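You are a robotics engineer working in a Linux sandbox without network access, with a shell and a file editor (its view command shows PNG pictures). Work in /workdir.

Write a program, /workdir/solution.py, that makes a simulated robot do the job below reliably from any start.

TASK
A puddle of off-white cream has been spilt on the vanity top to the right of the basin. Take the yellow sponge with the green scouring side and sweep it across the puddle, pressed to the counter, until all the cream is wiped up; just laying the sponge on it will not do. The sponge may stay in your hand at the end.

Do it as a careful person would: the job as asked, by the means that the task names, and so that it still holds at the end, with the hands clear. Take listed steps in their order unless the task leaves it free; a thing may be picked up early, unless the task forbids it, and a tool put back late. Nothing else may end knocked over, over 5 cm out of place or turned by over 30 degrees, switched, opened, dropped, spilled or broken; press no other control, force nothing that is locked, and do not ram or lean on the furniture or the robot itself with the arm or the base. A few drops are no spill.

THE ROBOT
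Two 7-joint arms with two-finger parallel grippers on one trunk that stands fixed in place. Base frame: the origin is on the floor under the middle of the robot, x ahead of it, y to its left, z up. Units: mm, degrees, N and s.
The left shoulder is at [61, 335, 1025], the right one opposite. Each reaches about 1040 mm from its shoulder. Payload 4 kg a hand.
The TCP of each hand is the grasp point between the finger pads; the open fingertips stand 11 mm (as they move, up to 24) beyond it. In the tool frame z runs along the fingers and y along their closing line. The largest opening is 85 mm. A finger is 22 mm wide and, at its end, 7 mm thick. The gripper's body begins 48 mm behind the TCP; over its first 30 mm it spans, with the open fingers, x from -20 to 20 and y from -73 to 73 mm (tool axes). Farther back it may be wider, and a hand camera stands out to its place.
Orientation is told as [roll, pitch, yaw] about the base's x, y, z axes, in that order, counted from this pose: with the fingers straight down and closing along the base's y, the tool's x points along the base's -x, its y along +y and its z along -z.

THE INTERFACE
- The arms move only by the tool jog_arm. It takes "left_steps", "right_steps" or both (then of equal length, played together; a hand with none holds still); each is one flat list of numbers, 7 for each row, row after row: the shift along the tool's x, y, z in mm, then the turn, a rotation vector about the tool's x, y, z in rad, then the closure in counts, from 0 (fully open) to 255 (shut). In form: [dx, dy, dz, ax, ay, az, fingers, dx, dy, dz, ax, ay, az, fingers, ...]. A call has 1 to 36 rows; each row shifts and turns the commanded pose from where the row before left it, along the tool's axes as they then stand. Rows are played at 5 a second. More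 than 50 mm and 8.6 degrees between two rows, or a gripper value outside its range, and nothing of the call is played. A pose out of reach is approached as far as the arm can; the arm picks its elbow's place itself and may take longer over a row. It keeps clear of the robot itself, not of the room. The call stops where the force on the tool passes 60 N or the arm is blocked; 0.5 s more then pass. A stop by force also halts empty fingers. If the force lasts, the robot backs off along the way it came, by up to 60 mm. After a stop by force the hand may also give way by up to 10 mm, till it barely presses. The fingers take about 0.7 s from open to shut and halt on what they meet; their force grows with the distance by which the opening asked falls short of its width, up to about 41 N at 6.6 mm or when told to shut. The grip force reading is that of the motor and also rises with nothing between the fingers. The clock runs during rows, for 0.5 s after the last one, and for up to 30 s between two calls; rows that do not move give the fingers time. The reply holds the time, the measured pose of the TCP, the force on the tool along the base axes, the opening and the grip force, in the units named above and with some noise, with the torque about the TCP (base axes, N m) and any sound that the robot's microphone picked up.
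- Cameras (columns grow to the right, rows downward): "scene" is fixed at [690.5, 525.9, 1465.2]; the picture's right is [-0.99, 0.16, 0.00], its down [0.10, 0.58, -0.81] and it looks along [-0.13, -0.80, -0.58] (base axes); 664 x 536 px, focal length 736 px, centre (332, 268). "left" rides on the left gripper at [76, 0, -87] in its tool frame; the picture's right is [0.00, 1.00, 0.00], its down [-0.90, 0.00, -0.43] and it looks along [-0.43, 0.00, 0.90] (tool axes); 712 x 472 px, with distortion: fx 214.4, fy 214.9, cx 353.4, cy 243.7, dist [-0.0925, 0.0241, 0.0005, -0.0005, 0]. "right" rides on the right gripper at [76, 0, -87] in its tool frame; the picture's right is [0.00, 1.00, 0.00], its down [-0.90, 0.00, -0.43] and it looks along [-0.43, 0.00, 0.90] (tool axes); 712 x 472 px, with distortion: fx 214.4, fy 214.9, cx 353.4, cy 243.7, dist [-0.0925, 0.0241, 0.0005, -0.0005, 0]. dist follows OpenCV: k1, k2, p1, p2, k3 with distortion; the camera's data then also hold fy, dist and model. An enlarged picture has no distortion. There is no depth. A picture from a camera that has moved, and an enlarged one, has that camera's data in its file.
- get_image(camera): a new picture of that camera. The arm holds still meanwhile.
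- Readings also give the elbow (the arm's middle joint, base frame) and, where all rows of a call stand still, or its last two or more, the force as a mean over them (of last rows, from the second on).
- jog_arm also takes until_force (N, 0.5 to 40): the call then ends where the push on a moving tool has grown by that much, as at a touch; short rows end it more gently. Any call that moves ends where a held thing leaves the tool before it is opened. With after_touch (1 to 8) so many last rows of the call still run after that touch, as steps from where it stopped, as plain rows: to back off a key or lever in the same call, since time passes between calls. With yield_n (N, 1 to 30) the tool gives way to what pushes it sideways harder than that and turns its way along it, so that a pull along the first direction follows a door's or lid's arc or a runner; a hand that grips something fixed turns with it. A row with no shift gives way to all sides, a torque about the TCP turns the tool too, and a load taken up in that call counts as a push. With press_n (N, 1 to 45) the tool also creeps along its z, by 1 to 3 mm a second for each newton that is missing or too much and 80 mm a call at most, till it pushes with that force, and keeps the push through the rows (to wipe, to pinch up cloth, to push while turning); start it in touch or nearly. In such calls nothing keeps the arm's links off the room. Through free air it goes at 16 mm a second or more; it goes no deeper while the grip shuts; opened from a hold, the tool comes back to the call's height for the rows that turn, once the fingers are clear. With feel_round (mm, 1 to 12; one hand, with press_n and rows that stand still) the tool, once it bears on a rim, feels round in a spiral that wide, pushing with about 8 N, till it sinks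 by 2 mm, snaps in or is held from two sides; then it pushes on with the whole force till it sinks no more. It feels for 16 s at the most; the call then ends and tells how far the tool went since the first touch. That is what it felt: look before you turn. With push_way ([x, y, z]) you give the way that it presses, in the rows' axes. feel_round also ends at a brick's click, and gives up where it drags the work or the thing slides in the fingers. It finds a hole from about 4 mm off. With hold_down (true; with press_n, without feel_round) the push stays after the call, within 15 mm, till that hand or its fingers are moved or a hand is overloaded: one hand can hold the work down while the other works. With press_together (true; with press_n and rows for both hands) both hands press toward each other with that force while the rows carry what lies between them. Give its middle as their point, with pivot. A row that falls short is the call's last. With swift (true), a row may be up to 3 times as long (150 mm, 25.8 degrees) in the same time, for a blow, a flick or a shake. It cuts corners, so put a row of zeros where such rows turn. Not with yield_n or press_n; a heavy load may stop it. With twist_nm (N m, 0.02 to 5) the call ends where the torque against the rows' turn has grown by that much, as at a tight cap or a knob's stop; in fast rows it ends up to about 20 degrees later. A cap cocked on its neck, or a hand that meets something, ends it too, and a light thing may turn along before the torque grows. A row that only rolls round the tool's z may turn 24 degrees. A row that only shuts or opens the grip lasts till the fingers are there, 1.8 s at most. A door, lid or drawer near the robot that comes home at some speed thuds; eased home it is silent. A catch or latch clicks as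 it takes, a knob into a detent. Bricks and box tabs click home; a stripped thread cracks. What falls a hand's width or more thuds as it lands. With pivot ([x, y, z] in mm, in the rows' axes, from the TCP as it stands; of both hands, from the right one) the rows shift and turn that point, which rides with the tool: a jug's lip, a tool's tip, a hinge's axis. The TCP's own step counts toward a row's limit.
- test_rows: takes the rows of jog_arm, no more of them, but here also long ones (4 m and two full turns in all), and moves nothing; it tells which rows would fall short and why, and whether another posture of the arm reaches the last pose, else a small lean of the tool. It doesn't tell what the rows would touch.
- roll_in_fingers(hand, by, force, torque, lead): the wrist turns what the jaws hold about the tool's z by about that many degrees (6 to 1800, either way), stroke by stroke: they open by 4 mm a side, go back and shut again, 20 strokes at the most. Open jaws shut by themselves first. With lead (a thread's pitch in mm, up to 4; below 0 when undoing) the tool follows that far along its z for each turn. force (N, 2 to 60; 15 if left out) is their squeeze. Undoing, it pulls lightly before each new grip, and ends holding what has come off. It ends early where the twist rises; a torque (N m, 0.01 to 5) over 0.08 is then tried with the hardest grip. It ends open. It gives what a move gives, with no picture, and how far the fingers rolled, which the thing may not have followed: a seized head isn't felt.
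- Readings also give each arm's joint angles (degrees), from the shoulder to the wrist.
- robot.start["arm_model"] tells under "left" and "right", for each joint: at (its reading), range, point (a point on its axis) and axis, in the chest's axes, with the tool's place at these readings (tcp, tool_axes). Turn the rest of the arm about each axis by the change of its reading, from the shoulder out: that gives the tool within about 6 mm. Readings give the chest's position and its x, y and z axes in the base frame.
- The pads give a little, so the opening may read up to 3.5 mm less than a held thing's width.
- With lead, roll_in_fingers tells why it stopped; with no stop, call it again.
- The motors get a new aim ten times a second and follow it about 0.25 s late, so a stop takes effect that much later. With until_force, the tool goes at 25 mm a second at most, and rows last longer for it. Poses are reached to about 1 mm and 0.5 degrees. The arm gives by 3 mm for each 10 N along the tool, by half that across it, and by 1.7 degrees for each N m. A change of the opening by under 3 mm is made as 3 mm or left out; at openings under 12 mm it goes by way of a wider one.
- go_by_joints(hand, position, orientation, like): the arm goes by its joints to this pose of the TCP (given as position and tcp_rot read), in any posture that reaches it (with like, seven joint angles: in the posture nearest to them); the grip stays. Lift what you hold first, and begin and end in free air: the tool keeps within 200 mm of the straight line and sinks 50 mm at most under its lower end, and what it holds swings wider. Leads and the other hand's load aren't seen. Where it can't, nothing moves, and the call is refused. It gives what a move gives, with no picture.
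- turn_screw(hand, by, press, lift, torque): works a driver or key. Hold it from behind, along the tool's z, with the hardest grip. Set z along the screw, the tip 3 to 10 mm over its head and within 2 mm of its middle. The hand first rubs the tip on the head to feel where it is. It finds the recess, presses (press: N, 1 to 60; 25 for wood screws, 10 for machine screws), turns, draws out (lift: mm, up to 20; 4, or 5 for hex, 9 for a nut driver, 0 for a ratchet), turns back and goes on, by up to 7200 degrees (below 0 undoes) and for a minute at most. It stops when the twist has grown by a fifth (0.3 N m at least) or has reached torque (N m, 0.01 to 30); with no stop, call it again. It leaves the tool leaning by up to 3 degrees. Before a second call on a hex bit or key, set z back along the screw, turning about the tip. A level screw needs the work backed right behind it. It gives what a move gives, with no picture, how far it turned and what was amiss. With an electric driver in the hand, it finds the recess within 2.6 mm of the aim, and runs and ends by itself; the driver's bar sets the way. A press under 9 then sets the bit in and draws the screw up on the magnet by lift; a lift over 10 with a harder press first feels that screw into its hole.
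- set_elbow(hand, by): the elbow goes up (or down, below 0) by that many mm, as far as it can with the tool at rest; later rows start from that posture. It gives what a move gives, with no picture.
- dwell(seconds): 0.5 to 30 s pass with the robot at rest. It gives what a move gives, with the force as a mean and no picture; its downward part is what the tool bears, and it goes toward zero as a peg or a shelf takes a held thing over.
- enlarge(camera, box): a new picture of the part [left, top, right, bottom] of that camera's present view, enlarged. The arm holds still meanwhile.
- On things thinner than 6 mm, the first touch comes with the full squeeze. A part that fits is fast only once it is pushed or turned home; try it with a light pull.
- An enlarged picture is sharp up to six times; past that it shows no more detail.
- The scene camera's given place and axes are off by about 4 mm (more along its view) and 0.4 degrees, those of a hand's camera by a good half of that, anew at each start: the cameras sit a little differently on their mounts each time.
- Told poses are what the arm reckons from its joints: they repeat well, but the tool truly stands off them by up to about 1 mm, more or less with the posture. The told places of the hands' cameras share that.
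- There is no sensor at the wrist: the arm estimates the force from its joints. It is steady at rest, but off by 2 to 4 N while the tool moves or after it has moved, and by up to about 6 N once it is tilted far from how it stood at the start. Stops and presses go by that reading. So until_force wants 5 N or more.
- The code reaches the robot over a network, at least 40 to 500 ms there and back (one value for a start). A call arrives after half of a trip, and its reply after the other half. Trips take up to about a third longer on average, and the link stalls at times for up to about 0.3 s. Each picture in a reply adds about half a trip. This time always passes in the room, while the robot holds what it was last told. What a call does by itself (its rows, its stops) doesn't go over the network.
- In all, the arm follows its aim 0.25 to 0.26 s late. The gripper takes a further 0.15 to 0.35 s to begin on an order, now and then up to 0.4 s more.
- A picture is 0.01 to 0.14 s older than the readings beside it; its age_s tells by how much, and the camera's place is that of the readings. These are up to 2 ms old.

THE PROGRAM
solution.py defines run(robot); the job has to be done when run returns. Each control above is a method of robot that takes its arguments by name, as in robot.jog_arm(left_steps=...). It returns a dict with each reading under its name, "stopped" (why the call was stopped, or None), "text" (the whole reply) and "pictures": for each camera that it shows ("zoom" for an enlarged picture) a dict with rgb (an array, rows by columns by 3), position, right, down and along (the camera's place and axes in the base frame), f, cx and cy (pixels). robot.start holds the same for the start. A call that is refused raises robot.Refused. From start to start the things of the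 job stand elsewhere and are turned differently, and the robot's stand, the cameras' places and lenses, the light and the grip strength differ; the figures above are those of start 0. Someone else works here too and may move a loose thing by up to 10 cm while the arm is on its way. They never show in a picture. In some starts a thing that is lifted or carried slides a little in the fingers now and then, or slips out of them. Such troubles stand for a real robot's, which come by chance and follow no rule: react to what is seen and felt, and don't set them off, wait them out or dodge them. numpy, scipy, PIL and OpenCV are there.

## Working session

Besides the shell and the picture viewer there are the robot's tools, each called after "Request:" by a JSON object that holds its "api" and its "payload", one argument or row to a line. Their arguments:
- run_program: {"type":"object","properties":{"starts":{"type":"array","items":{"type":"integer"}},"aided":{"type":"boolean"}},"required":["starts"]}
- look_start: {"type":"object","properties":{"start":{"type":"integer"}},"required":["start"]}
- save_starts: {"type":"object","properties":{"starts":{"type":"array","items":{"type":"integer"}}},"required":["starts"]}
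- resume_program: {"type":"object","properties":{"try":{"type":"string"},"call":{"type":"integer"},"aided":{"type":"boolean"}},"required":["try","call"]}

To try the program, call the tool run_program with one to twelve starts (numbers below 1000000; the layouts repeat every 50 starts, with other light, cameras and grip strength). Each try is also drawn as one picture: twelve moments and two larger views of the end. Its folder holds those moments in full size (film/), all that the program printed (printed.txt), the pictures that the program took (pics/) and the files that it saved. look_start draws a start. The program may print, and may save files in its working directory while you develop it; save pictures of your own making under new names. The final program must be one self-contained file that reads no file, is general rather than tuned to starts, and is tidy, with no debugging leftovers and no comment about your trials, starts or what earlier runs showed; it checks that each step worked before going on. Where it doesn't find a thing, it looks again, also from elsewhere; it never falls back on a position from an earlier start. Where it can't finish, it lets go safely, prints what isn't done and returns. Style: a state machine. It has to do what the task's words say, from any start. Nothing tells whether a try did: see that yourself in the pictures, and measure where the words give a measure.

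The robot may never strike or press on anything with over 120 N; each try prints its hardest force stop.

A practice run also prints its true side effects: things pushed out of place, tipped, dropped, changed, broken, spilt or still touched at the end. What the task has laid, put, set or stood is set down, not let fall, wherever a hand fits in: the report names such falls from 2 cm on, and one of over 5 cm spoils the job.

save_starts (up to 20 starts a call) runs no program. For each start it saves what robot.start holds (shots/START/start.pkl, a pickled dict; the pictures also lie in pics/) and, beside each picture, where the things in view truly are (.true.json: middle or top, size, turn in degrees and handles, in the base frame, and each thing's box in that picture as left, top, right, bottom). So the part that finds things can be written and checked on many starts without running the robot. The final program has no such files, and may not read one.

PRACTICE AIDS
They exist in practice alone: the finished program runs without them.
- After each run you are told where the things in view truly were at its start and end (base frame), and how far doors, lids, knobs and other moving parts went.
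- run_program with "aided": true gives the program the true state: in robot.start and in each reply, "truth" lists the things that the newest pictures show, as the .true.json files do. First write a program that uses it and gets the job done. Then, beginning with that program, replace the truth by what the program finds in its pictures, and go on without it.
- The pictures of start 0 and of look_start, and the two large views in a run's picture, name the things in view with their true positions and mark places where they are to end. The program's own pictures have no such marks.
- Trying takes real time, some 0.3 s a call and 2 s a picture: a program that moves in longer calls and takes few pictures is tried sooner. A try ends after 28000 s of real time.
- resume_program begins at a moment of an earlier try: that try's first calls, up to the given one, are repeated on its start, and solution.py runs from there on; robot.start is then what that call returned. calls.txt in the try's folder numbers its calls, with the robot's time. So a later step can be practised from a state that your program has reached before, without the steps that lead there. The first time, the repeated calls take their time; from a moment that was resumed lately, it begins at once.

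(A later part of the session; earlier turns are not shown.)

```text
truly, parts that move: mirror light knob turns from 0 (shut) to 90 (open) degrees: 0 at the start, 0 to 0 on the way, 0 at the end; makeup mirror head turns from -20 (shut) to 200 (open) degrees: 37 at the start, 37 to 37 on the way, 37 at the end; pink lotion spray button slides from 0 (shut) to 5 (open) mm: -0 at the start, -0 to -0 on the way, -0 at the end; hair mist spray button slides from 0 (shut) to 5 (open) mm: -0 at the start, -0 to -0 on the way, -0 at the end; right vanity drawer slides from 0 (shut) to 360 (open) mm: 0 at the start, 0 to 0 on the way, 0 at the end; right basin door turns from 0 (shut) to 100 (open) degrees: 0 at the start, 0 to 0 on the way, 0 at the end; eye wash box flap turns from 0 (shut) to 160 (open) degrees: -0 at the start, -0 to -0 on the way, -0 at the end
814.9 227.3 904.6] at[814.6, 222.8, 913.2] [0.4, 45.7, 171.3] F[-4.9, -3.7, 10.0] op36.9 ff8.3 j[  5.  45.  -4.  84.  12.   6. -10.]  
   l t103.8 n1 aim[814.9 227.3 902.6] at[815.3, 222.3, 912.2] [0.4, 45.8, 171.3] F[-5.0, -3.6, 10.8] op36.9 ff8.7 j[  5.  45.  -4.  84.  12.   6. -10.]  
   l t109.0 n23 aim[780.2   2.5 902.6] at[785.2, 8.2, 912.2] [-0.6, 45.9, 171.4] F[1.1, 5.5, 9.7] op36.9 ff8.4 j[ 41.  50.  22.  74.   5.  15. -29.]  
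   l t110.2 n3 aim[764.4   5.  902.6] at[771.1, 7.5, 912.5] [-0.1, 46.2, 171.4] F[3.8, 1.9, 9.3] op36.9 ff7.1 j[ 43.  49.  23.  78.   5.  12. -30.]  
   l t111.0 n1 aim[764.4   5.  900.6] at[770.4, 7.3, 911.8] [-0.1, 46.3, 171.4] F[4.4, 2.4, 9.6] op36.9 ff8.1 j[ 43.  49.  23.  78.   5.  12. -30.]  
   l t111.8 n1 aim[764.4   5.  898.6] at[770.9, 7.5, 910.8] [-0.1, 46.4, 171.5] F[4.9, 1.2, 12.9] op36.9 ff8.9 j[ 43.  49.  23.  78.   5.  12. -30.]  
   l t117.0 n23 aim[799.1 229.8 898.6] at[801.2, 220.9, 911.0] [0.9, 46.3, 171.4] F[0.4, -7.8, 12.7] op37.2 ff9.3 j[  5.  44.  -4.  88.  13.   3. -11.]  
   l t118.0 n2 aim[807.  228.5 898.6] at[807.3, 221.0, 910.3] [0.7, 46.0, 171.3] F[-5.7, -5.6, 12.6] op37.2 ff10.3 j[  5.  44.  -4.  86.  13.   4. -10.]  
   l t123.8 n26 aim[768.4 -21.  898.6] at[774.6, -13.9, 910.7] [-0.7, 46.1, 171.4] F[0.3, 7.1, 12.0] op37.2 ff9.6 j[ 45.  51.  25.  74.   4.  16. -31.]  
   l t125.2 n4 aim[768.4 -21.  915.7] at[770.8, -17.8, 917.7] [-0.4, 45.4, 171.3] F[1.7, 2.1, 4.4] op36.0 ff6.5 j[ 45.  50.  24.  73.   4.  17. -30.]  
   l t127.6 n4 aim[768.4 -21.  915.7] at[771.2, -18.1, 918.0] [-0.4, 45.4, 171.4] F[0.0, -0.9, -0.7] op85.2 ff0.1 j[ 45.  50.  24.  73.   4.  17. -30.]  
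   l t129.4 n6 aim[751.  -18.3 978.4] at[751.5, -17.3, 977.6] [-0.3, 45.0, 170.9] F[0.2, 0.0, 0.7] op85.2 ff0.1 j[ 46.  44.  24.  73.   4.  23. -29.]  
  -> (array([811.9, -24.4]), np.float64(911.0), np.float64(-8.3)) counter 880.0 grasp (-8, 45) cream (array([797.7, 165.3]), array([799.1, 181.4]))
STATE inspect
   l t131.2 n5 aim[ 700.9  108.8 1015. ] at[701.2, 108.8, 1014.7] [0.1, 40.2, 172.5] F[0.4, -0.4, 0.2] op85.2 ff0.0 j[ 34.  29.  17.  88.   4.  24. -18.]  
   l t133.9 n5 aim[ 729.5  174.5 1015. ] at[729.8, 173.2, 1014.6] [-0.2, 40.2, 140.7] F[-0.8, 2.1, -0.5] op85.2 ff0.1 j[-18.  38. -37.  80.   2.  32.  32.]  
  -> (array([811.9, -24.4]), np.float64(911.0), np.float64(-8.3)) counter 880.0 grasp (-8, 45) cream (array([797.7, 165.3]), array([799.1, 181.4]))
Done: the cream is wiped up and the sponge lies on the counter.

start 15: the program ran to its end; ended at 68 s after 42 calls; force stops 0; side effects: none; picture: runs/008_start15/film.png
truly, at the start (base frame, mm): sponge middle [948.0, 24.0, 896.0]
truly, at the end (base frame, mm): sponge middle [813.0, -72.0, 896.0]; pink lotion spray button middle [988.0, -114.0, 1006.0], slid to -0.0 (shut 0.0, open 5.0); pink lotion cap middle [988.0, -114.0, 998.0], turned -96.0 degrees; pink lotion bottle middle [988.0, -114.0, 937.0], turned -96.0 degrees; black body mist bottle middle [1043.0, -60.0, 968.0], turned -102.0 degrees; black body mist cap middle [1043.0, -60.0, 1062.0], turned -102.0 degrees; night light switch middle [684.0, -561.0, 1178.0], slid to 0.0 (shut 0.0, open 10.0); paper towel roll middle [935.0, -200.0, 1021.0], turned 110.0 degrees; night light middle [679.0, -582.0, 1218.0], turned 180.0 degrees; mouthwash bottle middle [1128.0, 19.0, 1009.0], turned -104.0 degrees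; brow gel cap middle [1072.0, -115.0, 975.0], turned -90.0 degrees; brow gel bottle middle [1072.0, -115.0, 927.0], turned -90.0 degrees; roll-on perfume bottle middle [1055.0, -167.0, 929.0], turned -90.0 degrees
truly, parts that move: night light switch slides from 0 (shut) to 10 (open) mm: 0 at the start, 0 to 0 on the way, 0 at the end; pink lotion spray button slides from 0 (shut) to 5 (open) mm: -0 at the start, -0 to -0 on the way, -0 at the end; mirror light knob turns from 0 (shut) to 90 (open) degrees: 0 at the start, 0 to 0 on the way, 0 at the end; cold tap lever turns from 0 (shut) to 75 (open) degrees: 0 at the start, 0 to 0 on the way, 0 at the end; hair mist spray button slides from 0 (shut) to 5 (open) mm: -0 at the start, -0 to -0 on the way, -0 at the end; right vanity drawer slides from 0 (shut) to 360 (open) mm: 0 at the start, 0 to 0 on the way, 0 at the end
51.7 897.8] at[823.9, -50.0, 908.6] [0.5, 55.6, 170.0] F[-5.3, -0.3, 10.9] op36.8 ff10.5 j[ 48.  59.  32.  68.  -8.   6. -26.]  
   l t35.6 n1 aim[823.9 -51.7 895.8] at[823.6, -50.1, 908.1] [0.5, 55.7, 170.1] F[-5.1, -0.1, 11.8] op37.2 ff10.5 j[ 48.  59.  32.  68.  -8.   6. -26.]  
   l t40.1 n19 aim[857.6 130.2 895.8] at[857.6, 120.9, 908.9] [1.5, 56.2, 170.3] F[-1.5, -9.3, 12.0] op36.8 ff9.8 j[ 20.  52.   8.  79.   5.  -7. -14.]  
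   l t41.9 n6 aim[812.9 138.5 895.8] at[817.5, 136.2, 908.3] [0.8, 56.5, 170.1] F[7.3, -5.0, 13.2] op36.8 ff8.9 j[ 22.  48.  11.  90.   4. -13. -14.]  
   l t46.3 n19 aim[779.2 -43.5 895.8] at[783.7, -36.9, 908.1] [-0.1, 56.0, 170.0] F[1.3, 3.3, 14.3] op36.8 ff10.4 j[ 52.  56.  35.  79. -14.   0. -20.]  
   l t47.5 n3 aim[801.6 -47.6 895.8] at[801.4, -45.8, 907.4] [0.5, 55.6, 170.1] F[-5.9, 0.7, 12.7] op37.2 ff10.4 j[ 50.  57.  34.  74. -14.   3. -20.]  
   l t52.0 n19 aim[835.2 134.3 895.8] at[835.6, 126.0, 908.7] [1.5, 56.1, 170.3] F[-1.2, -9.2, 12.3] op36.8 ff9.5 j[ 21.  49.   8.  85.   2. -10. -10.]  
   l t52.8 n1 aim[835.2 134.3 895.8] at[835.6, 126.0, 908.6] [1.5, 56.1, 170.2] F[-1.4, -9.3, 12.7] op36.8 ff9.3 j[ 21.  49.   8.  85.   2. -10. -10.]  
   l t57.8 n22 aim[797.  -72.2 895.8] at[801.1, -64.6, 907.5] [-0.2, 55.9, 169.8] F[0.8, 4.1, 12.9] op36.8 ff10.2 j[ 53.  59.  37.  71. -16.   6. -21.]  
   l t59.2 n4 aim[797.  -72.2 912.7] at[798.9, -68.9, 915.4] [0.1, 55.3, 169.8] F[1.6, -0.2, 3.5] op36.5 ff8.0 j[ 53.  58.  37.  71. -16.   7. -21.]  
   l t61.7 n4 aim[797.  -72.2 912.7] at[798.9, -68.6, 915.5] [0.3, 55.4, 170.0] F[-0.9, -2.5, 1.1] op85.2 ff0.1 j[ 53.  58.  37.  71. -16.   7. -21.]  
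   l t63.5 n6 aim[776.9 -68.5 972.1] at[776.7, -67.3, 972.8] [0.0, 55.0, 169.7] F[-0.6, -3.2, 1.1] op85.2 ff0.1 j[ 56.  52.  39.  73. -15.  12. -20.]  
  -> (array([948.7,  24.5]), np.float64(909.8), np.float64(-52.6)) counter 878.8 grasp (-41, 55) cream (array([791.5,  -5.1]), array([868.5,  85.2]))
STATE inspect
   l t65.3 n6 aim[ 702.4   64.7 1013.8] at[702.2, 65.5, 1013.7] [0.1, 40.1, 168.7] F[0.3, -2.6, 0.4] op85.2 ff0.0 j[ 43.  32.  26.  85. -11.  26.  -5.]  
   l t67.5 n5 aim[ 734.8  128.6 1013.8] at[734.0, 128.5, 1014.9] [0.2, 40.2, 137.1] F[-0.7, -2.5, 1.0] op85.2 ff0.1 j[ -7.  37. -24.  76. -13.  35.  43.]  
  -> (array([948.7,  24.5]), np.float64(909.8), np.float64(-52.6)) counter 878.8 grasp (-41, 55) cream (array([791.5,  -5.1]), array([868.5,  85.2]))
Done: the cream is wiped up and the sponge lies on the counter.

start 20: the program ran to its end; ended at 201 s after 120 calls; force stops 0; side effects: none; picture: runs/008_start20/film.png
truly, at the start (base frame, mm): sponge middle [739.0, -52.0, 896.0]
truly, at the end (base frame, mm): sponge middle [839.0, -69.0, 896.0]; pink lotion cap middle [988.0, -64.0, 998.0], turned -96.0 degrees; pink lotion bottle middle [988.0, -64.0, 937.0], turned -96.0 degrees; black body mist bottle middle [1043.0, -10.0, 968.0], turned -102.0 degrees; paper towel roll middle [935.0, -150.0, 1021.0], turned 110.0 degrees; mouthwash bottle middle [1128.0, 69.0, 1009.0], turned -104.0 degrees; brow gel bottle middle [1072.0, -65.0, 927.0], turned -90.0 degrees; roll-on perfume bottle middle [1055.0, -117.0, 929.0], turned -90.0 degrees
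truly, parts that move: pink lotion spray button slides from 0 (shut) to 5 (open) mm: -0 at the start, -0 to -0 on the way, -0 at the end; mirror light knob turns from 0 (shut) to 90 (open) degrees: 0 at the start, 0 to 0 on the way, 0 at the end; makeup mirror head turns from -20 (shut) to 200 (open) degrees: 37 at the start, 37 to 37 on the way, 37 at the end; right vanity drawer slides from 0 (shut) to 360 (open) mm: 0 at the start, 0 to 0 on the way, 0 at the end; eye wash box flap turns from 0 (shut) to 160 (open) degrees: -0 at the start, -0 to -0 on the way, -0 at the end; cold tap lever turns from 0 (shut) to 75 (open) degrees: 0 at the start, 0 to 0 on the way, 0 at the end; right basin door turns from 0 (shut) to 100 (open) degrees: 0 at the start, 0 to 0 on the way, 0 at the end
9.7] at[884.1, 170.7, 908.7] [0.5, 45.5, 171.1] F[-0.7, -2.1, 5.6] op36.0 ff10.8 j[ -7.  62. -45.  62.  75.  32. -48.]  
   l t169.5 n1 aim[884.1 174.1 897.6] at[884.1, 170.6, 907.9] [0.5, 45.5, 171.1] F[-1.6, -1.7, 7.2] op36.4 ff11.4 j[ -7.  62. -44.  62.  76.  32. -49.]  
   l t170.4 n1 aim[884.1 174.1 895.6] at[884.3, 170.5, 907.4] [0.5, 45.6, 171.1] F[-0.9, -2.0, 7.1] op36.4 ff11.5 j[ -7.  62. -45.  63.  77.  33. -49.]  
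   l t171.3 n1 aim[884.1 174.1 893.6] at[884.4, 170.4, 906.9] [0.5, 45.8, 171.1] F[0.5, -1.9, 9.2] op36.4 ff11.6 j[ -7.  62. -45.  63.  77.  32. -50.]  
   l t176.6 n23 aim[849.3 -48.1 893.6] at[855.4, -39.9, 906.4] [-0.6, 45.9, 171.2] F[5.9, 7.3, 9.7] op36.4 ff11.7 j[ 18.  67. -40.  46.  78.  45. -59.]  
   l t177.7 n2 aim[833.4 -45.6 893.6] at[840.0, -41.1, 906.6] [0.0, 46.2, 171.3] F[10.6, 0.0, 8.6] op36.0 ff10.6 j[ 18.  65. -39.  52.  79.  43. -64.]  
   l t183.0 n23 aim[868.3 176.6 893.6] at[869.1, 168.5, 905.8] [1.1, 45.9, 171.2] F[3.0, -8.9, 9.8] op36.4 ff12.0 j[ -8.  60. -44.  67.  79.  30. -54.]  
   l t183.9 n1 aim[876.2 175.4 893.6] at[876.0, 170.3, 905.1] [0.9, 45.6, 171.2] F[-2.0, -4.5, 8.8] op36.4 ff11.8 j[ -7.  61. -44.  65.  78.  31. -52.]  
   l t189.6 n25 aim[837.5 -71.5 893.6] at[843.1, -64.4, 904.4] [-0.4, 45.7, 171.3] F[4.3, 5.4, 5.7] op36.4 ff11.4 j[ 21.  68. -40.  45.  77.  46. -60.]  
   l t191.1 n4 aim[837.5 -71.5 910.4] at[839.8, -68.5, 912.2] [-0.1, 45.1, 171.1] F[3.4, 1.4, -1.5] op35.6 ff9.5 j[ 21.  67. -40.  44.  76.  47. -58.]  
   l t193.8 n4 aim[837.5 -71.5 910.4] at[839.7, -68.7, 912.6] [-0.3, 45.3, 171.2] F[3.2, -0.8, -2.6] op84.8 ff0.1 j[ 21.  67. -40.  44.  76.  47. -59.]  
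   l t195.9 n6 aim[820.  -68.8 973. ] at[820.9, -67.2, 972.2] [-0.3, 45.2, 171.1] F[1.8, -0.5, -4.2] op84.8 ff0.1 j[ 21.  61. -41.  46.  73.  51. -56.]  
  -> (array([856.7, -52.9]), np.float64(905.7), np.float64(-8.3)) counter 874.7 grasp (-8, 45) cream (array([835.1,  -0.3]), array([863.1,   6.7]))
STATE inspect
   l t198.2 n8 aim[ 701.3  105.4 1009.7] at[701.5, 106.9, 1009.7] [0.1, 40.1, 172.1] F[3.4, -1.9, -2.7] op84.8 ff0.0 j[ -5.  38. -48.  87.  68.  43. -64.]  
   l t200.5 n5 aim[ 730.2  171.  1009.7] at[731.5, 172.3, 1009.8] [0.1, 40.4, 140.3] F[1.7, -1.4, -2.8] op84.8 ff0.0 j[-32.  61. -85.  79.  66.  51.  -9.]  
  -> (array([856.7, -52.9]), np.float64(905.7), np.float64(-8.3)) counter 874.7 grasp (-8, 45) cream (array([835.1,  -0.3]), array([863.1,   6.7]))
Done: the cream is wiped up and the sponge lies on the counter.

start 22: the program ran to its end; ended at 177 s after 114 calls; force stops 0; side effects: none; picture: runs/008_start22/film.png
truly, at the start (base frame, mm): sponge middle [730.0, -22.0, 896.0]; makeup mirror head middle [838.0, -308.0, 1173.0], turned to 37.0 degrees (shut -20.0, open 200.0); mirror light knob middle [809.0, -265.0, 918.0], turned to 0.0 degrees (shut 0.0, open 90.0)
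truly, at the end (base frame, mm): sponge middle [843.0, -69.0, 896.0]; pink lotion cap middle [988.0, -64.0, 998.0], turned -96.0 degrees; pink lotion bottle middle [988.0, -64.0, 937.0], turned -96.0 degrees; black body mist bottle middle [1043.0, -10.0, 968.0], turned -102.0 degrees; paper towel roll middle [935.0, -150.0, 1021.0], turned 110.0 degrees; mouthwash bottle middle [1128.0, 69.0, 1009.0], turned -104.0 degrees; brow gel bottle middle [1072.0, -65.0, 927.0], turned -90.0 degrees; roll-on perfume bottle middle [1055.0, -117.0, 929.0], turned -90.0 degrees
truly, parts that move: makeup mirror head turns from -20 (shut) to 200 (open) degrees: 37 at the start, 37 to 37 on the way, 37 at the end; mirror light knob turns from 0 (shut) to 90 (open) degrees: 0 at the start, 0 to 0 on the way, 0 at the end; pink lotion spray button slides from 0 (shut) to 5 (open) mm: -0 at the start, -0 to -0 on the way, -0 at the end; right vanity drawer slides from 0 (shut) to 360 (open) mm: 0 at the start, 0 to 0 on the way, 0 at the end; eye wash box flap turns from 0 (shut) to 160 (open) degrees: -0 at the start, -0 to -0 on the way, -0 at the end
 906.6] at[883.4, 167.3, 916.1] [0.4, 45.7, 170.9] F[-5.8, -3.1, 4.9] op36.5 ff7.2 j[  1.  56. -24.  63.  50.  23. -37.]  
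   l t146.6 n1 aim[884.1 173.2 904.6] at[884.0, 166.9, 914.6] [0.4, 45.8, 170.9] F[-5.9, -3.6, 6.5] op36.5 ff6.8 j[  1.  56. -24.  63.  50.  23. -37.]  
   l t147.4 n1 aim[884.1 173.2 902.6] at[883.7, 166.8, 914.3] [0.4, 45.9, 171.0] F[-6.1, -3.9, 7.1] op36.5 ff7.5 j[  1.  56. -23.  63.  50.  22. -38.]  
   l t152.6 n23 aim[849.2 -48.6 902.6] at[852.8, -44.0, 914.5] [-0.8, 46.0, 170.9] F[-0.9, 6.7, 6.9] op36.5 ff6.8 j[ 26.  62. -15.  46.  50.  36. -51.]  
   l t153.6 n2 aim[833.4 -46.1 902.6] at[838.7, -43.9, 914.6] [-0.4, 46.4, 171.0] F[1.8, 3.5, 5.4] op36.5 ff6.4 j[ 26.  60. -15.  52.  54.  34. -56.]  
   l t154.4 n1 aim[833.4 -46.1 900.6] at[838.9, -43.9, 913.8] [-0.4, 46.4, 171.1] F[1.5, 4.2, 6.6] op36.5 ff6.8 j[ 26.  60. -15.  52.  54.  34. -56.]  
   l t159.6 n23 aim[868.3 175.7 900.6] at[868.4, 166.1, 913.1] [0.8, 46.1, 171.0] F[-3.4, -6.0, 8.3] op36.5 ff7.2 j[  2.  54. -22.  68.  53.  20. -42.]  
   l t160.3 n1 aim[876.2 174.5 900.6] at[875.7, 166.8, 912.8] [0.7, 46.0, 171.0] F[-5.8, -4.5, 6.1] op36.5 ff7.9 j[  1.  55. -23.  66.  52.  21. -40.]  
   l t165.9 n25 aim[837.4 -72.  900.6] at[842.1, -66.4, 913.1] [-0.9, 46.1, 171.0] F[-3.8, 5.8, 7.6] op36.5 ff7.3 j[ 28.  63. -15.  45.  52.  38. -54.]  
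   l t167.5 n5 aim[837.4 -72.  921.9] at[838.9, -71.0, 923.4] [-0.5, 45.3, 170.9] F[-3.2, 2.3, -1.1] op35.9 ff4.8 j[ 28.  62. -16.  44.  50.  40. -51.]  
   l t170.4 n4 aim[837.4 -72.  921.9] at[839.3, -71.2, 923.3] [-0.5, 45.4, 171.0] F[-2.5, 0.8, -4.8] op85.1 ff0.0 j[ 28.  62. -16.  44.  50.  40. -51.]  
   l t172.2 n6 aim[819.9 -69.3 984.6] at[819.6, -70.0, 983.0] [0.1, 45.2, 171.0] F[-2.9, 0.6, -4.1] op85.1 ff0.0 j[ 28.  57. -18.  46.  48.  44. -48.]  
  -> (array([849.3, -52.8]), np.float64(917.2), np.float64(-8.4)) counter 886.2 grasp (-8, 45) cream (array([834.1,  -0.6]), array([864.2,   7.1]))
STATE inspect
   l t174.4 n8 aim[ 700.2  105.2 1021.2] at[699.9, 104.2, 1021.3] [-0.1, 40.4, 172.1] F[-2.7, 0.1, -3.2] op85.1 ff0.2 j[ 10.  30. -22.  87.  45.  32. -50.]  
   l t176.5 n5 aim[ 729.2  170.7 1021.2] at[729.1, 169.4, 1020.7] [-0.4, 40.3, 139.9] F[-3.0, -1.2, -3.0] op85.1 ff0.0 j[-29.  50. -68.  79.  44.  41.   3.]  
  -> (array([849.3, -52.8]), np.float64(917.2), np.float64(-8.4)) counter 886.2 grasp (-8, 45) cream (array([834.1,  -0.6]), array([864.2,   7.1]))
Done: the cream is wiped up and the sponge lies on the counter.

start 30: the program ran to its end; ended at 84 s after 48 calls; force stops 0; side effects: none; picture: runs/008_start30/film.png
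truly, at the start (base frame, mm): sponge middle [711.0, -96.0, 896.0]; night light switch middle [634.0, -561.0, 1178.0], slid to 0.0 (shut 0.0, open 10.0); makeup mirror head middle [788.0, -358.0, 1173.0], turned to 37.0 degrees (shut -20.0, open 200.0); night light middle [629.0, -582.0, 1218.0], turned 180.0 degrees
truly, at the end (base frame, mm): sponge middle [759.0, -73.0, 896.0]; night light switch middle [634.0, -561.0, 1178.0], slid to 0.0 (shut 0.0, open 10.0); pink lotion cap middle [938.0, -114.0, 998.0], turned -96.0 degrees; night light middle [629.0, -582.0, 1218.0], turned 180.0 degrees; pink lotion bottle middle [938.0, -114.0, 937.0], turned -96.0 degrees; black body mist bottle middle [993.0, -60.0, 968.0], turned -102.0 degrees; paper towel roll middle [885.0, -200.0, 1021.0], turned 110.0 degrees; makeup mirror head middle [788.0, -358.0, 1173.0], turned to 37.0 degrees (shut -20.0, open 200.0); mouthwash bottle middle [1078.0, 19.0, 1009.0], turned -104.0 degrees; brow gel cap middle [1022.0, -115.0, 975.0], turned -90.0 degrees; mirror cord middle [691.0, -417.0, 887.0]; brow gel bottle middle [1022.0, -115.0, 927.0], turned -90.0 degrees; roll-on perfume bottle middle [1005.0, -167.0, 929.0], turned -90.0 degrees; mirror light knob middle [759.0, -315.0, 918.0], turned to 0.0 degrees (shut 0.0, open 90.0); tissue box middle [716.0, -530.0, 936.0], turned -90.0 degrees; purple body mist bottle middle [1088.0, -63.0, 957.0], turned -60.0 degrees
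truly, parts that move: night light switch slides from 0 (shut) to 10 (open) mm: 0 at the start, 0 to 0 on the way, 0 at the end; makeup mirror head turns from -20 (shut) to 200 (open) degrees: 37 at the start, 37 to 37 on the way, 37 at the end; mirror light knob turns from 0 (shut) to 90 (open) degrees: 0 at the start, 0 to 0 on the way, 0 at the end; pink lotion spray button slides from 0 (shut) to 5 (open) mm: -0 at the start, -0 to -0 on the way, -0 at the end; right vanity drawer slides from 0 (shut) to 360 (open) mm: 0 at the start, 0 to 0 on the way, 0 at the end; eye wash box flap turns from 0 (shut) to 160 (open) degrees: -0 at the start, -0 to -0 on the way, -0 at the end
2.  898.6] at[763.9, -52.5, 910.5] [0.3, 46.0, 169.1] F[-1.3, 0.7, 15.3] op36.8 ff10.9 j[ 42.  51.  14.  72.  26.  18. -48.]  
   l t51.9 n19 aim[799.2 130.7 898.6] at[798.9, 122.1, 910.4] [0.9, 46.1, 169.1] F[0.5, -7.4, 13.0] op36.4 ff10.0 j[ 17.  45.   1.  83.  29.   6. -33.]  
   l t53.2 n3 aim[821.9 126.2 898.6] at[820.1, 122.9, 909.5] [0.4, 45.8, 169.0] F[-6.5, -1.9, 15.1] op36.8 ff10.7 j[ 16.  48.  -2.  78.  28.  10. -31.]  
   l t57.7 n19 aim[785.7 -56.5 898.6] at[790.1, -50.7, 910.0] [-0.7, 46.0, 168.9] F[1.0, 6.9, 14.1] op36.4 ff10.3 j[ 38.  54.   9.  65.  30.  22. -48.]  
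   l t59.6 n6 aim[740.2 -47.5 898.6] at[744.6, -47.6, 909.5] [0.2, 46.2, 169.1] F[5.7, 1.3, 12.7] op36.4 ff9.8 j[ 44.  49.  15.  77.  30.  15. -54.]  
   l t60.5 n1 aim[740.2 -47.5 896.6] at[744.5, -47.8, 908.8] [0.3, 46.3, 169.2] F[4.6, 2.3, 14.5] op36.4 ff10.3 j[ 44.  49.  16.  77.  30.  15. -54.]  
   l t65.0 n19 aim[776.4 135.2 896.6] at[776.3, 126.3, 909.4] [1.1, 46.2, 169.1] F[-2.4, -7.3, 14.5] op36.4 ff10.5 j[ 19.  43.   3.  89.  34.   3. -40.]  
   l t66.8 n3 aim[799.2 130.7 896.6] at[797.4, 126.7, 908.1] [0.4, 45.9, 168.8] F[-7.9, -2.2, 14.3] op36.4 ff11.4 j[ 17.  45.  -0.  84.  35.   6. -38.]  
   l t71.9 n22 aim[758.1 -76.5 896.6] at[762.1, -70.3, 908.1] [-0.8, 46.2, 168.7] F[0.9, 6.9, 16.5] op36.4 ff11.0 j[ 42.  52.  11.  69.  34.  21. -55.]  
   l t74.1 n4 aim[758.1 -76.5 913.1] at[759.2, -74.6, 916.1] [-0.2, 45.2, 168.9] F[1.5, 3.3, 8.9] op36.0 ff7.9 j[ 41.  52.   8.  68.  33.  23. -53.]  
   l t77.3 n4 aim[758.1 -76.5 913.1] at[759.9, -73.5, 917.9] [-0.3, 45.4, 168.9] F[1.7, 0.5, 4.4] op85.2 ff0.1 j[ 41.  51.   9.  68.  33.  23. -53.]  
   l t79.3 n6 aim[740.8 -73.1 975.8] at[740.4, -73.1, 975.4] [-0.4, 45.3, 168.4] F[-0.6, -0.2, 1.1] op85.2 ff0.1 j[ 41.  46.   6.  68.  32.  29. -50.]  
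  -> (array([713.1, -95.5]), np.float64(908.5), np.float64(-12.3)) counter 877.5 grasp (-12, 45) cream (array([741.6,  -7.7]), array([820. ,  84.7]))
STATE inspect
   l t81.2 n6 aim[ 653.8   66.5 1012.5] at[652.4, 66.8, 1012.0] [-0.3, 40.3, 167.5] F[-0.8, 0.3, 1.3] op85.2 ff0.1 j[ 29.  26.  -0.  94.  28.  24. -39.]  
   l t83.7 n5 aim[ 687.9  129.5 1012.5] at[686.9, 129.6, 1012.8] [-0.5, 40.0, 135.3] F[-1.2, -1.4, 3.0] op85.2 ff0.0 j[-25.  42. -58.  86.  28.  33.  12.]  
  -> (array([713.1, -95.5]), np.float64(908.5), np.float64(-12.3)) counter 877.5 grasp (-12, 45) cream (array([741.6,  -7.7]), array([820. ,  84.7]))
Done: the cream is wiped up and the sponge lies on the counter.

start 31: the program ran to its end; ended at 65 s after 41 calls; force stops 0; side effects: none; picture: runs/008_start31/film.png
truly, at the start (base frame, mm): sponge middle [620.0, -112.0, 896.0]; makeup mirror head middle [738.0, -358.0, 1173.0], turned to 37.0 degrees (shut -20.0, open 200.0); mirror cord middle [641.0, -417.0, 887.0]; mirror light knob middle [709.0, -315.0, 918.0], turned to 0.0 degrees (shut 0.0, open 90.0); night light switch middle [584.0, -561.0, 1178.0], slid to 0.0 (shut 0.0, open 10.0); night light middle [579.0, -582.0, 1218.0], turned 180.0 degrees; makeup mirror middle [738.0, -358.0, 1030.0], turned -146.0 degrees; tissue box middle [666.0, -530.0, 936.0], turned -90.0 degrees
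truly, at the end (base frame, mm): sponge middle [707.0, -74.0, 896.0]; night light switch middle [584.0, -561.0, 1178.0], slid to 0.0 (shut 0.0, open 10.0); night light middle [579.0, -582.0, 1218.0], turned 180.0 degrees; pink lotion cap middle [888.0, -114.0, 998.0], turned -96.0 degrees; pink lotion bottle middle [888.0, -114.0, 937.0], turned -96.0 degrees; black body mist bottle middle [943.0, -60.0, 968.0], turned -102.0 degrees; makeup mirror head middle [738.0, -358.0, 1173.0], turned to 37.0 degrees (shut -20.0, open 200.0); paper towel roll middle [835.0, -200.0, 1021.0], turned 110.0 degrees; mirror cord middle [641.0, -417.0, 887.0]; mouthwash bottle middle [1028.0, 19.0, 1009.0], turned -104.0 degrees; mirror light knob middle [709.0, -315.0, 918.0], turned to 0.0 degrees (shut 0.0, open 90.0); tissue box middle [666.0, -530.0, 936.0], turned -90.0 degrees; brow gel bottle middle [972.0, -115.0, 927.0], turned -90.0 degrees; makeup mirror middle [738.0, -358.0, 1030.0], turned -146.0 degrees; roll-on perfume bottle middle [955.0, -167.0, 929.0], turned -90.0 degrees; purple body mist bottle middle [1038.0, -63.0, 957.0], turned -60.0 degrees
truly, parts that move: makeup mirror head turns from -20 (shut) to 200 (open) degrees: 37 at the start, 37 to 37 on the way, 37 at the end; mirror light knob turns from 0 (shut) to 90 (open) degrees: 0 at the start, 0 to 0 on the way, 0 at the end; night light switch slides from 0 (shut) to 10 (open) mm: 0 at the start, 0 to 0 on the way, 0 at the end; pink lotion spray button slides from 0 (shut) to 5 (open) mm: -0 at the start, -0 to -0 on the way, -0 at the end; right vanity drawer slides from 0 (shut) to 360 (open) mm: 0 at the start, 0 to 0 on the way, 0 at the end; hot tap lever turns from 0 (shut) to 75 (open)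 degrees: 0 at the start, 0 to 0 on the way, 0 at the end
t35.3 n3 aim[774.4 123.6 906.5] at[772.4, 121.2, 914.1] [0.3, 45.3, 168.1] F[-4.1, -2.3, 10.0] op36.0 ff7.8 j[ 23.  42.   8.  88. -12.   5.   5.]  
   l t39.7 n19 aim[735.9 -57.7 906.5] at[739.2, -51.7, 914.0] [-0.5, 45.5, 168.1] F[1.7, 4.4, 8.9] op35.6 ff8.0 j[ 53.  51.  33.  77. -17.  16. -14.]  
   l t41.5 n6 aim[690.4 -48.  906.5] at[693.9, -47.1, 914.2] [0.1, 45.9, 168.2] F[5.5, -1.6, 7.5] op35.6 ff7.2 j[ 58.  47.  34.  87. -17.  10. -15.]  
   l t42.2 n1 aim[690.4 -48.  904. ] at[694.3, -47.3, 912.9] [0.2, 46.0, 168.2] F[5.5, -1.0, 9.1] op35.6 ff8.3 j[ 58.  47.  34.  87. -17.  10. -15.]  
   l t43.0 n1 aim[690.4 -48.  902. ] at[694.5, -47.6, 912.2] [0.2, 46.0, 168.2] F[5.4, -0.9, 9.9] op36.0 ff8.3 j[ 58.  47.  34.  87. -17.  10. -15.]  
   l t43.8 n1 aim[690.4 -48.  900. ] at[695.1, -47.9, 911.4] [0.2, 46.1, 168.3] F[4.7, -0.4, 11.0] op36.0 ff8.5 j[ 58.  47.  34.  87. -17.   9. -15.]  
   l t48.2 n19 aim[728.9 133.2 900. ] at[728.6, 124.5, 911.7] [0.9, 46.0, 168.1] F[0.8, -7.7, 12.1] op36.0 ff8.3 j[23. 38.  7. 98. -6. -2. -1.]  
   l t49.4 n3 aim[751.6 128.4 900. ] at[749.5, 124.2, 910.7] [0.6, 45.5, 168.0] F[-5.0, -1.9, 11.5] op36.0 ff9.7 j[23. 40.  7. 94. -6.  1. -1.]  
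   l t54.4 n22 aim[708.  -77.3 900. ] at[712.7, -71.5, 910.9] [-0.6, 45.9, 168.1] F[3.4, 6.5, 13.2] op36.0 ff8.9 j[ 59.  51.  37.  80. -18.  15. -17.]  
   l t55.8 n4 aim[708.  -77.3 919.2] at[708.3, -76.0, 920.1] [-0.3, 45.0, 168.0] F[3.1, 1.9, 3.3] op35.3 ff6.0 j[ 59.  50.  37.  79. -18.  17. -16.]  
   l t58.5 n4 aim[708.  -77.3 919.2] at[708.1, -76.0, 920.6] [-0.6, 45.2, 167.8] F[1.8, 0.7, -0.3] op84.8 ff0.0 j[ 59.  50.  37.  79. -18.  17. -17.]  
   l t60.3 n6 aim[690.7 -73.6 981.9] at[689.3, -75.2, 981.6] [0.2, 45.1, 168.3] F[1.5, -1.4, -1.5] op84.8 ff0.0 j[ 62.  44.  40.  79. -16.  23. -17.]  
  -> (array([ 618.6, -113.3]), np.float64(914.5), np.float64(70.4)) counter 883.5 grasp (-110, 45) cream (array([693.3,  -8.6]), array([771.7,  82.4]))
STATE inspect
   l t62.3 n6 aim[ 606.3   68.3 1018.5] at[605.2, 66.9, 1017.8] [-0.2, 40.1, 166.0] F[1.8, -0.8, -1.2] op84.8 ff0.1 j[ 58.  22.  36. 102. -11.  20.  -6.]  
   l t64.6 n5 aim[ 642.1  130.4 1018.5] at[641.2, 128.5, 1018.9] [-0.1, 40.1, 134.1] F[1.9, -0.2, -1.1] op84.8 ff0.0 j[ -8.  26. -23.  95. -25.  30.  55.]  
  -> (array([ 618.6, -113.3]), np.float64(914.5), np.float64(70.4)) counter 883.5 grasp (-110, 45) cream (array([693.3,  -8.6]), array([771.7,  82.4]))
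Done: the cream is wiped up and the sponge lies on the counter.

start 32: the program ran to its end; ended at 71 s after 41 calls; force stops 0; side effects: none; picture: runs/008_start32/film.png
truly, at the start (base frame, mm): sponge middle [842.0, -87.0, 896.0]
truly, at the end (base frame, mm): sponge middle [760.0, -71.0, 896.0]; night light switch middle [634.0, -561.0, 1178.0], slid to 0.0 (shut 0.0, open 10.0); pink lotion spray button middle [938.0, -114.0, 1006.0], slid to -0.0 (shut 0.0, open 5.0); pink lotion cap middle [938.0, -114.0, 998.0], turned -96.0 degrees; night light middle [629.0, -582.0, 1218.0], turned 180.0 degrees; pink lotion bottle middle [938.0, -114.0, 937.0], turned -96.0 degrees; black body mist bottle middle [993.0, -60.0, 968.0], turned -102.0 degrees; paper towel roll middle [885.0, -200.0, 1021.0], turned 110.0 degrees; mouthwash bottle middle [1078.0, 19.0, 1009.0], turned -104.0 degrees; makeup mirror head middle [788.0, -358.0, 1173.0], turned to 37.0 degrees (shut -20.0, open 200.0); mirror cord middle [691.0, -417.0, 887.0]; brow gel bottle middle [1022.0, -115.0, 927.0], turned -90.0 degrees; roll-on perfume bottle middle [1005.0, -167.0, 929.0], turned -90.0 degrees; tissue box middle [716.0, -530.0, 936.0], turned -90.0 degrees; purple body mist bottle middle [1088.0, -63.0, 957.0], turned -60.0 degrees; mirror light knob middle [759.0, -315.0, 918.0], turned to 0.0 degrees (shut 0.0, open 90.0)
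truly, parts that move: night light switch slides from 0 (shut) to 10 (open) mm: 0 at the start, 0 to 0 on the way, 0 at the end; makeup mirror head turns from -20 (shut) to 200 (open) degrees: 37 at the start, 37 to 37 on the way, 37 at the end; mirror light knob turns from 0 (shut) to 90 (open) degrees: 0 at the start, 0 to 0 on the way, 0 at the end; pink lotion spray button slides from 0 (shut) to 5 (open) mm: -0 at the start, -0 to -0 on the way, -0 at the end; eye wash box flap turns from 0 (shut) to 160 (open) degrees: -0 at the start, -0 to -0 on the way, -0 at the end; hair mist spray button slides from 0 (shut) to 5 (open) mm: -0 at the start, -0 to -0 on the way, -0 at the end; cold tap lever turns from 0 (shut) to 75 (open) degrees: 0 at the start, 0 to 0 on the way, 0 at the end; right vanity drawer slides from 0 (shut) to 360 (open) mm: 0 at the start, 0 to 0 on the way, 0 at the end
1.1] at[820.1, 125.1, 909.9] [0.1, 45.3, 168.7] F[-8.2, -1.8, 8.0] op36.5 ff10.1 j[ 12.  48.  -9.  77.  44.  13. -44.]  
   l t38.6 n1 aim[821.9 127.  899. ] at[820.9, 124.4, 909.3] [0.1, 45.4, 168.7] F[-9.3, -1.0, 10.8] op36.8 ff10.7 j[ 12.  48.  -9.  77.  45.  13. -44.]  
   l t43.2 n19 aim[786.  -55.5 899. ] at[790.4, -48.0, 909.4] [-0.9, 45.6, 168.8] F[-1.7, 4.8, 11.1] op36.5 ff10.2 j[ 34.  54.   1.  65.  41.  24. -55.]  
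   l t45.2 n6 aim[740.3 -46.5 899. ] at[745.0, -45.7, 909.0] [0.0, 45.9, 169.0] F[3.3, -2.7, 9.4] op36.5 ff9.7 j[ 39.  48.   7.  76.  45.  18. -64.]  
   l t46.2 n1 aim[740.3 -46.5 897. ] at[744.9, -45.7, 908.7] [0.0, 46.0, 169.0] F[3.5, -3.0, 10.0] op36.5 ff9.6 j[ 39.  48.   8.  76.  45.  18. -64.]  
   l t47.2 n1 aim[740.3 -46.5 895. ] at[745.4, -45.8, 908.0] [0.1, 46.1, 169.0] F[2.8, -2.4, 11.5] op36.5 ff10.1 j[ 40.  49.   8.  76.  45.  18. -65.]  
   l t51.8 n19 aim[776.2 136.  895. ] at[776.3, 125.4, 908.3] [1.2, 46.1, 168.9] F[-5.2, -10.0, 13.3] op36.8 ff10.4 j[ 18.  43.   1.  88.  48.   4. -52.]  
   l t53.2 n3 aim[799.  131.5 895. ] at[797.6, 127.3, 907.6] [0.5, 45.6, 168.8] F[-10.4, -3.3, 11.9] op36.8 ff11.9 j[ 14.  46.  -5.  83.  47.   8. -49.]  
   l t58.4 n22 aim[758.3 -75.5 895. ] at[763.1, -67.3, 906.6] [-1.0, 45.7, 168.8] F[-3.0, 6.3, 12.6] op36.8 ff10.7 j[ 38.  52.   3.  68.  45.  24. -62.]  
   l t60.0 n4 aim[758.3 -75.5 913.3] at[759.3, -72.7, 915.0] [-0.6, 45.1, 168.7] F[-1.8, 1.0, 1.6] op36.0 ff8.6 j[ 37.  52.   1.  67.  44.  26. -60.]  
   l t62.6 n4 aim[758.3 -75.5 913.3] at[759.7, -72.7, 915.4] [-0.8, 45.3, 168.7] F[-3.9, -1.9, -1.1] op84.8 ff0.0 j[ 37.  52.   1.  67.  44.  26. -61.]  
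   l t64.8 n6 aim[741.  -72.1 976. ] at[740.6, -71.5, 974.7] [-0.1, 45.2, 168.7] F[-2.8, -2.5, -0.5] op84.8 ff0.0 j[ 36.  46.  -2.  68.  42.  31. -56.]  
  -> (array([842.5, -86.7]), np.float64(908.6), np.float64(-5.9)) counter 877.6 grasp (-6, 45) cream (array([741.5,  -6.2]), array([820.6,  84.8]))
STATE inspect
   l t67.5 n6 aim[ 654.    66.9 1012.6] at[654.3, 66.9, 1011.9] [0.0, 40.0, 167.8] F[-2.5, -2.7, -0.7] op84.8 ff0.0 j[ 22.  26.  -9.  93.  36.  26. -45.]  
   l t70.3 n5 aim[ 688.   130.  1012.6] at[687.8, 128.9, 1012.7] [-0.5, 40.0, 135.1] F[-2.6, -2.7, -2.6] op84.8 ff0.0 j[-27.  44. -63.  86.  36.  35.   7.]  
  -> (array([842.5, -86.7]), np.float64(908.6), np.float64(-5.9)) counter 877.6 grasp (-6, 45) cream (array([741.5,  -6.2]), array([820.6,  84.8]))
Done: the cream is wiped up and the sponge lies on the counter.

start 12: the program ran to its end; ended at 488 s after 263 calls; force stops 0; side effects: none; picture: runs/008_start12/film.png
truly, at the start (base frame, mm): sponge middle [624.0, 238.0, 896.0]; makeup mirror head middle [738.0, -258.0, 1173.0], turned to 37.0 degrees (shut -20.0, open 200.0); mirror light knob middle [709.0, -215.0, 918.0], turned to 0.0 degrees (shut 0.0, open 90.0); mirror cord middle [641.0, -317.0, 887.0]
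truly, at the end (base frame, mm): sponge middle [653.0, 37.0, 896.0]; paper towel roll middle [835.0, -100.0, 1021.0], turned 110.0 degrees; pink lotion bottle middle [888.0, -14.0, 937.0], turned -96.0 degrees; mirror light knob middle [709.0, -215.0, 918.0], turned to 0.0 degrees (shut 0.0, open 90.0); black body mist bottle middle [943.0, 40.0, 968.0], turned -102.0 degrees; makeup mirror middle [738.0, -258.0, 1030.0], turned -146.0 degrees; black body mist spray button middle [943.0, 40.0, 1068.0], slid to -0.0 (shut 0.0, open 5.0); black body mist cap middle [943.0, 40.0, 1062.0], turned -102.0 degrees; roll-on perfume bottle middle [955.0, -67.0, 929.0], turned -90.0 degrees; hair mist bottle middle [963.0, -101.0, 943.0], turned 110.0 degrees; makeup mirror head middle [738.0, -258.0, 1173.0], turned to 37.0 degrees (shut -20.0, open 200.0); rose mist bottle middle [864.0, -242.0, 933.0], turned -125.0 degrees; mirror cord middle [641.0, -317.0, 887.0]; eye wash box middle [906.0, -208.0, 936.0], turned -95.0 degrees; tissue box middle [666.0, -430.0, 936.0], turned -90.0 degrees; right vanity drawer middle [772.0, -234.0, 752.0], slid to 0.0 (shut 0.0, open 360.0)
truly, parts that move: makeup mirror head turns from -20 (shut) to 200 (open) degrees: 37 at the start, 37 to 37 on the way, 37 at the end; mirror light knob turns from 0 (shut) to 90 (open) degrees: 0 at the start, 0 to 0 on the way, 0 at the end; pink lotion spray button slides from 0 (shut) to 5 (open) mm: -0 at the start, -0 to -0 on the way, -0 at the end; right basin door turns from 0 (shut) to 100 (open) degrees: 0 at the start, 0 to 0 on the way, 0 at the end; right vanity drawer slides from 0 (shut) to 360 (open) mm: 0 at the start, 0 to 0 on the way, 0 at the end; eye wash box flap turns from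 0 (shut) to 160 (open) degrees: -0 at the start, -0 to -0 on the way, -0 at the end; black body mist spray button slides from 0 (shut) to 5 (open) mm: -0 at the start, -0 to -0 on the way, -0 at the end
46.1, 144.1]), array([695.8, 233.7]))
STATE inspect
   l t459.0 n5 aim[ 601.3  157.9 1017.9] at[601.0, 158.6, 1018.4] [-0.2, 39.8, 173.8] F[0.4, 1.2, -0.6] op85.2 ff0.1 j[-25.  36. -75. 106.  80.  52. -78.]  
   l t462.8 n5 aim[ 628.   224.4 1017.9] at[627.6, 223.2, 1016.6] [0.2, 39.9, 142.0] F[1.3, 1.6, 0.2] op85.2 ff0.0 j[ -47.   63. -101.  100.   76.   58.  -23.]  
  -> (array([651. ,  38.5]), np.float64(913.9), np.float64(-7.6)) counter 882.9 grasp (-8, 45) cream (array([644.7, 143.4]), array([695.1, 233. ]))
STATE locate_sponge
   l t466.5 n8 aim[ 510.2   65.5 1119.9] at[510.2, 64.9, 1119.5] [-0.1, 39.8, 168.1] F[1.4, 1.9, 0.1] op85.2 ff0.1 j[-20.  31. -93.  99.  69.  70. -75.]  
  -> (array([651.4,  37.9]), np.float64(913.3), np.float64(-8.0)) counter 882.9 grasp (-8, 45) cream (array([644.7, 143.4]), array([695.1, 233. ]))
STATE approach
   l t470.4 n6 aim[605.9  44.3 984.5] at[606.1, 44.9, 984.3] [-0.1, 44.7, 171.9] F[0.1, 2.0, -1.2] op85.2 ff0.2 j[ -4.  45. -70. 104.  96.  62. -96.]  
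  -> (array([650.5,  37.9]), np.float64(914.2), np.float64(-7.9)) counter 883.2 grasp (-8, 45) cream (array([644.7, 143.4]), array([695.1, 233. ]))
STATE take_sponge
   l t473.2 n4 aim[650.5  37.9 946.8] at[650.0, 38.4, 946.2] [-0.1, 44.6, 171.8] F[0.9, 1.9, 0.1] op85.2 ff0.0 j[ -2.  51. -65.  99. 101.  59. -95.]  
   l t475.2 n5 aim[650.5  37.9 918.8] at[650.3, 39.0, 917.3] [-0.1, 44.7, 171.8] F[0.0, 1.3, 0.0] op85.2 ff0.2 j[  -1.   54.  -63.  100.  106.   59. -100.]  
   l t478.3 n4 aim[650.5  37.9 918.8] at[649.5, 37.8, 921.6] [0.0, 45.1, 172.1] F[-1.2, 1.8, 1.4] op35.2 ff6.5 j[  -1.   53.  -63.  100.  106.   59. -100.]  
   l t480.5 n3 aim[650.5  37.9 934.8] at[649.3, 38.2, 932.9] [-0.1, 44.9, 172.1] F[2.0, 2.7, -1.2] op34.8 ff5.2 j[ -1.  52. -64. 100. 104.  59. -98.]  
  -> (array([650.5,  37.9]), np.float64(914.2), np.float64(-7.9)) counter 883.2 grasp (-8, 45) cream (array([644.7, 143.4]), array([695.1, 233. ]))
   l t482.2 n4 aim[650.5  37.9 918.8] at[650.1, 38.1, 921.0] [-0.1, 45.2, 172.1] F[0.1, 1.2, 5.1] op35.2 ff7.0 j[  -1.   54.  -64.  101.  106.   60. -100.]  
   l t485.4 n4 aim[650.5  37.9 918.8] at[649.6, 38.1, 922.4] [-0.2, 45.4, 172.1] F[1.0, 2.0, 1.2] op85.2 ff0.0 j[  -1.   53.  -64.  101.  106.   60. -100.]  
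   l t487.4 n6 aim[632.9  40.3 981.5] at[632.5, 41.0, 979.3] [-0.1, 44.9, 172.1] F[3.8, 3.5, 0.0] op85.2 ff0.1 j[ -3.  47. -67. 100.  97.  60. -94.]  
Not done: the cream has not been seen to be all wiped up, since too many attempts to wipe.
```

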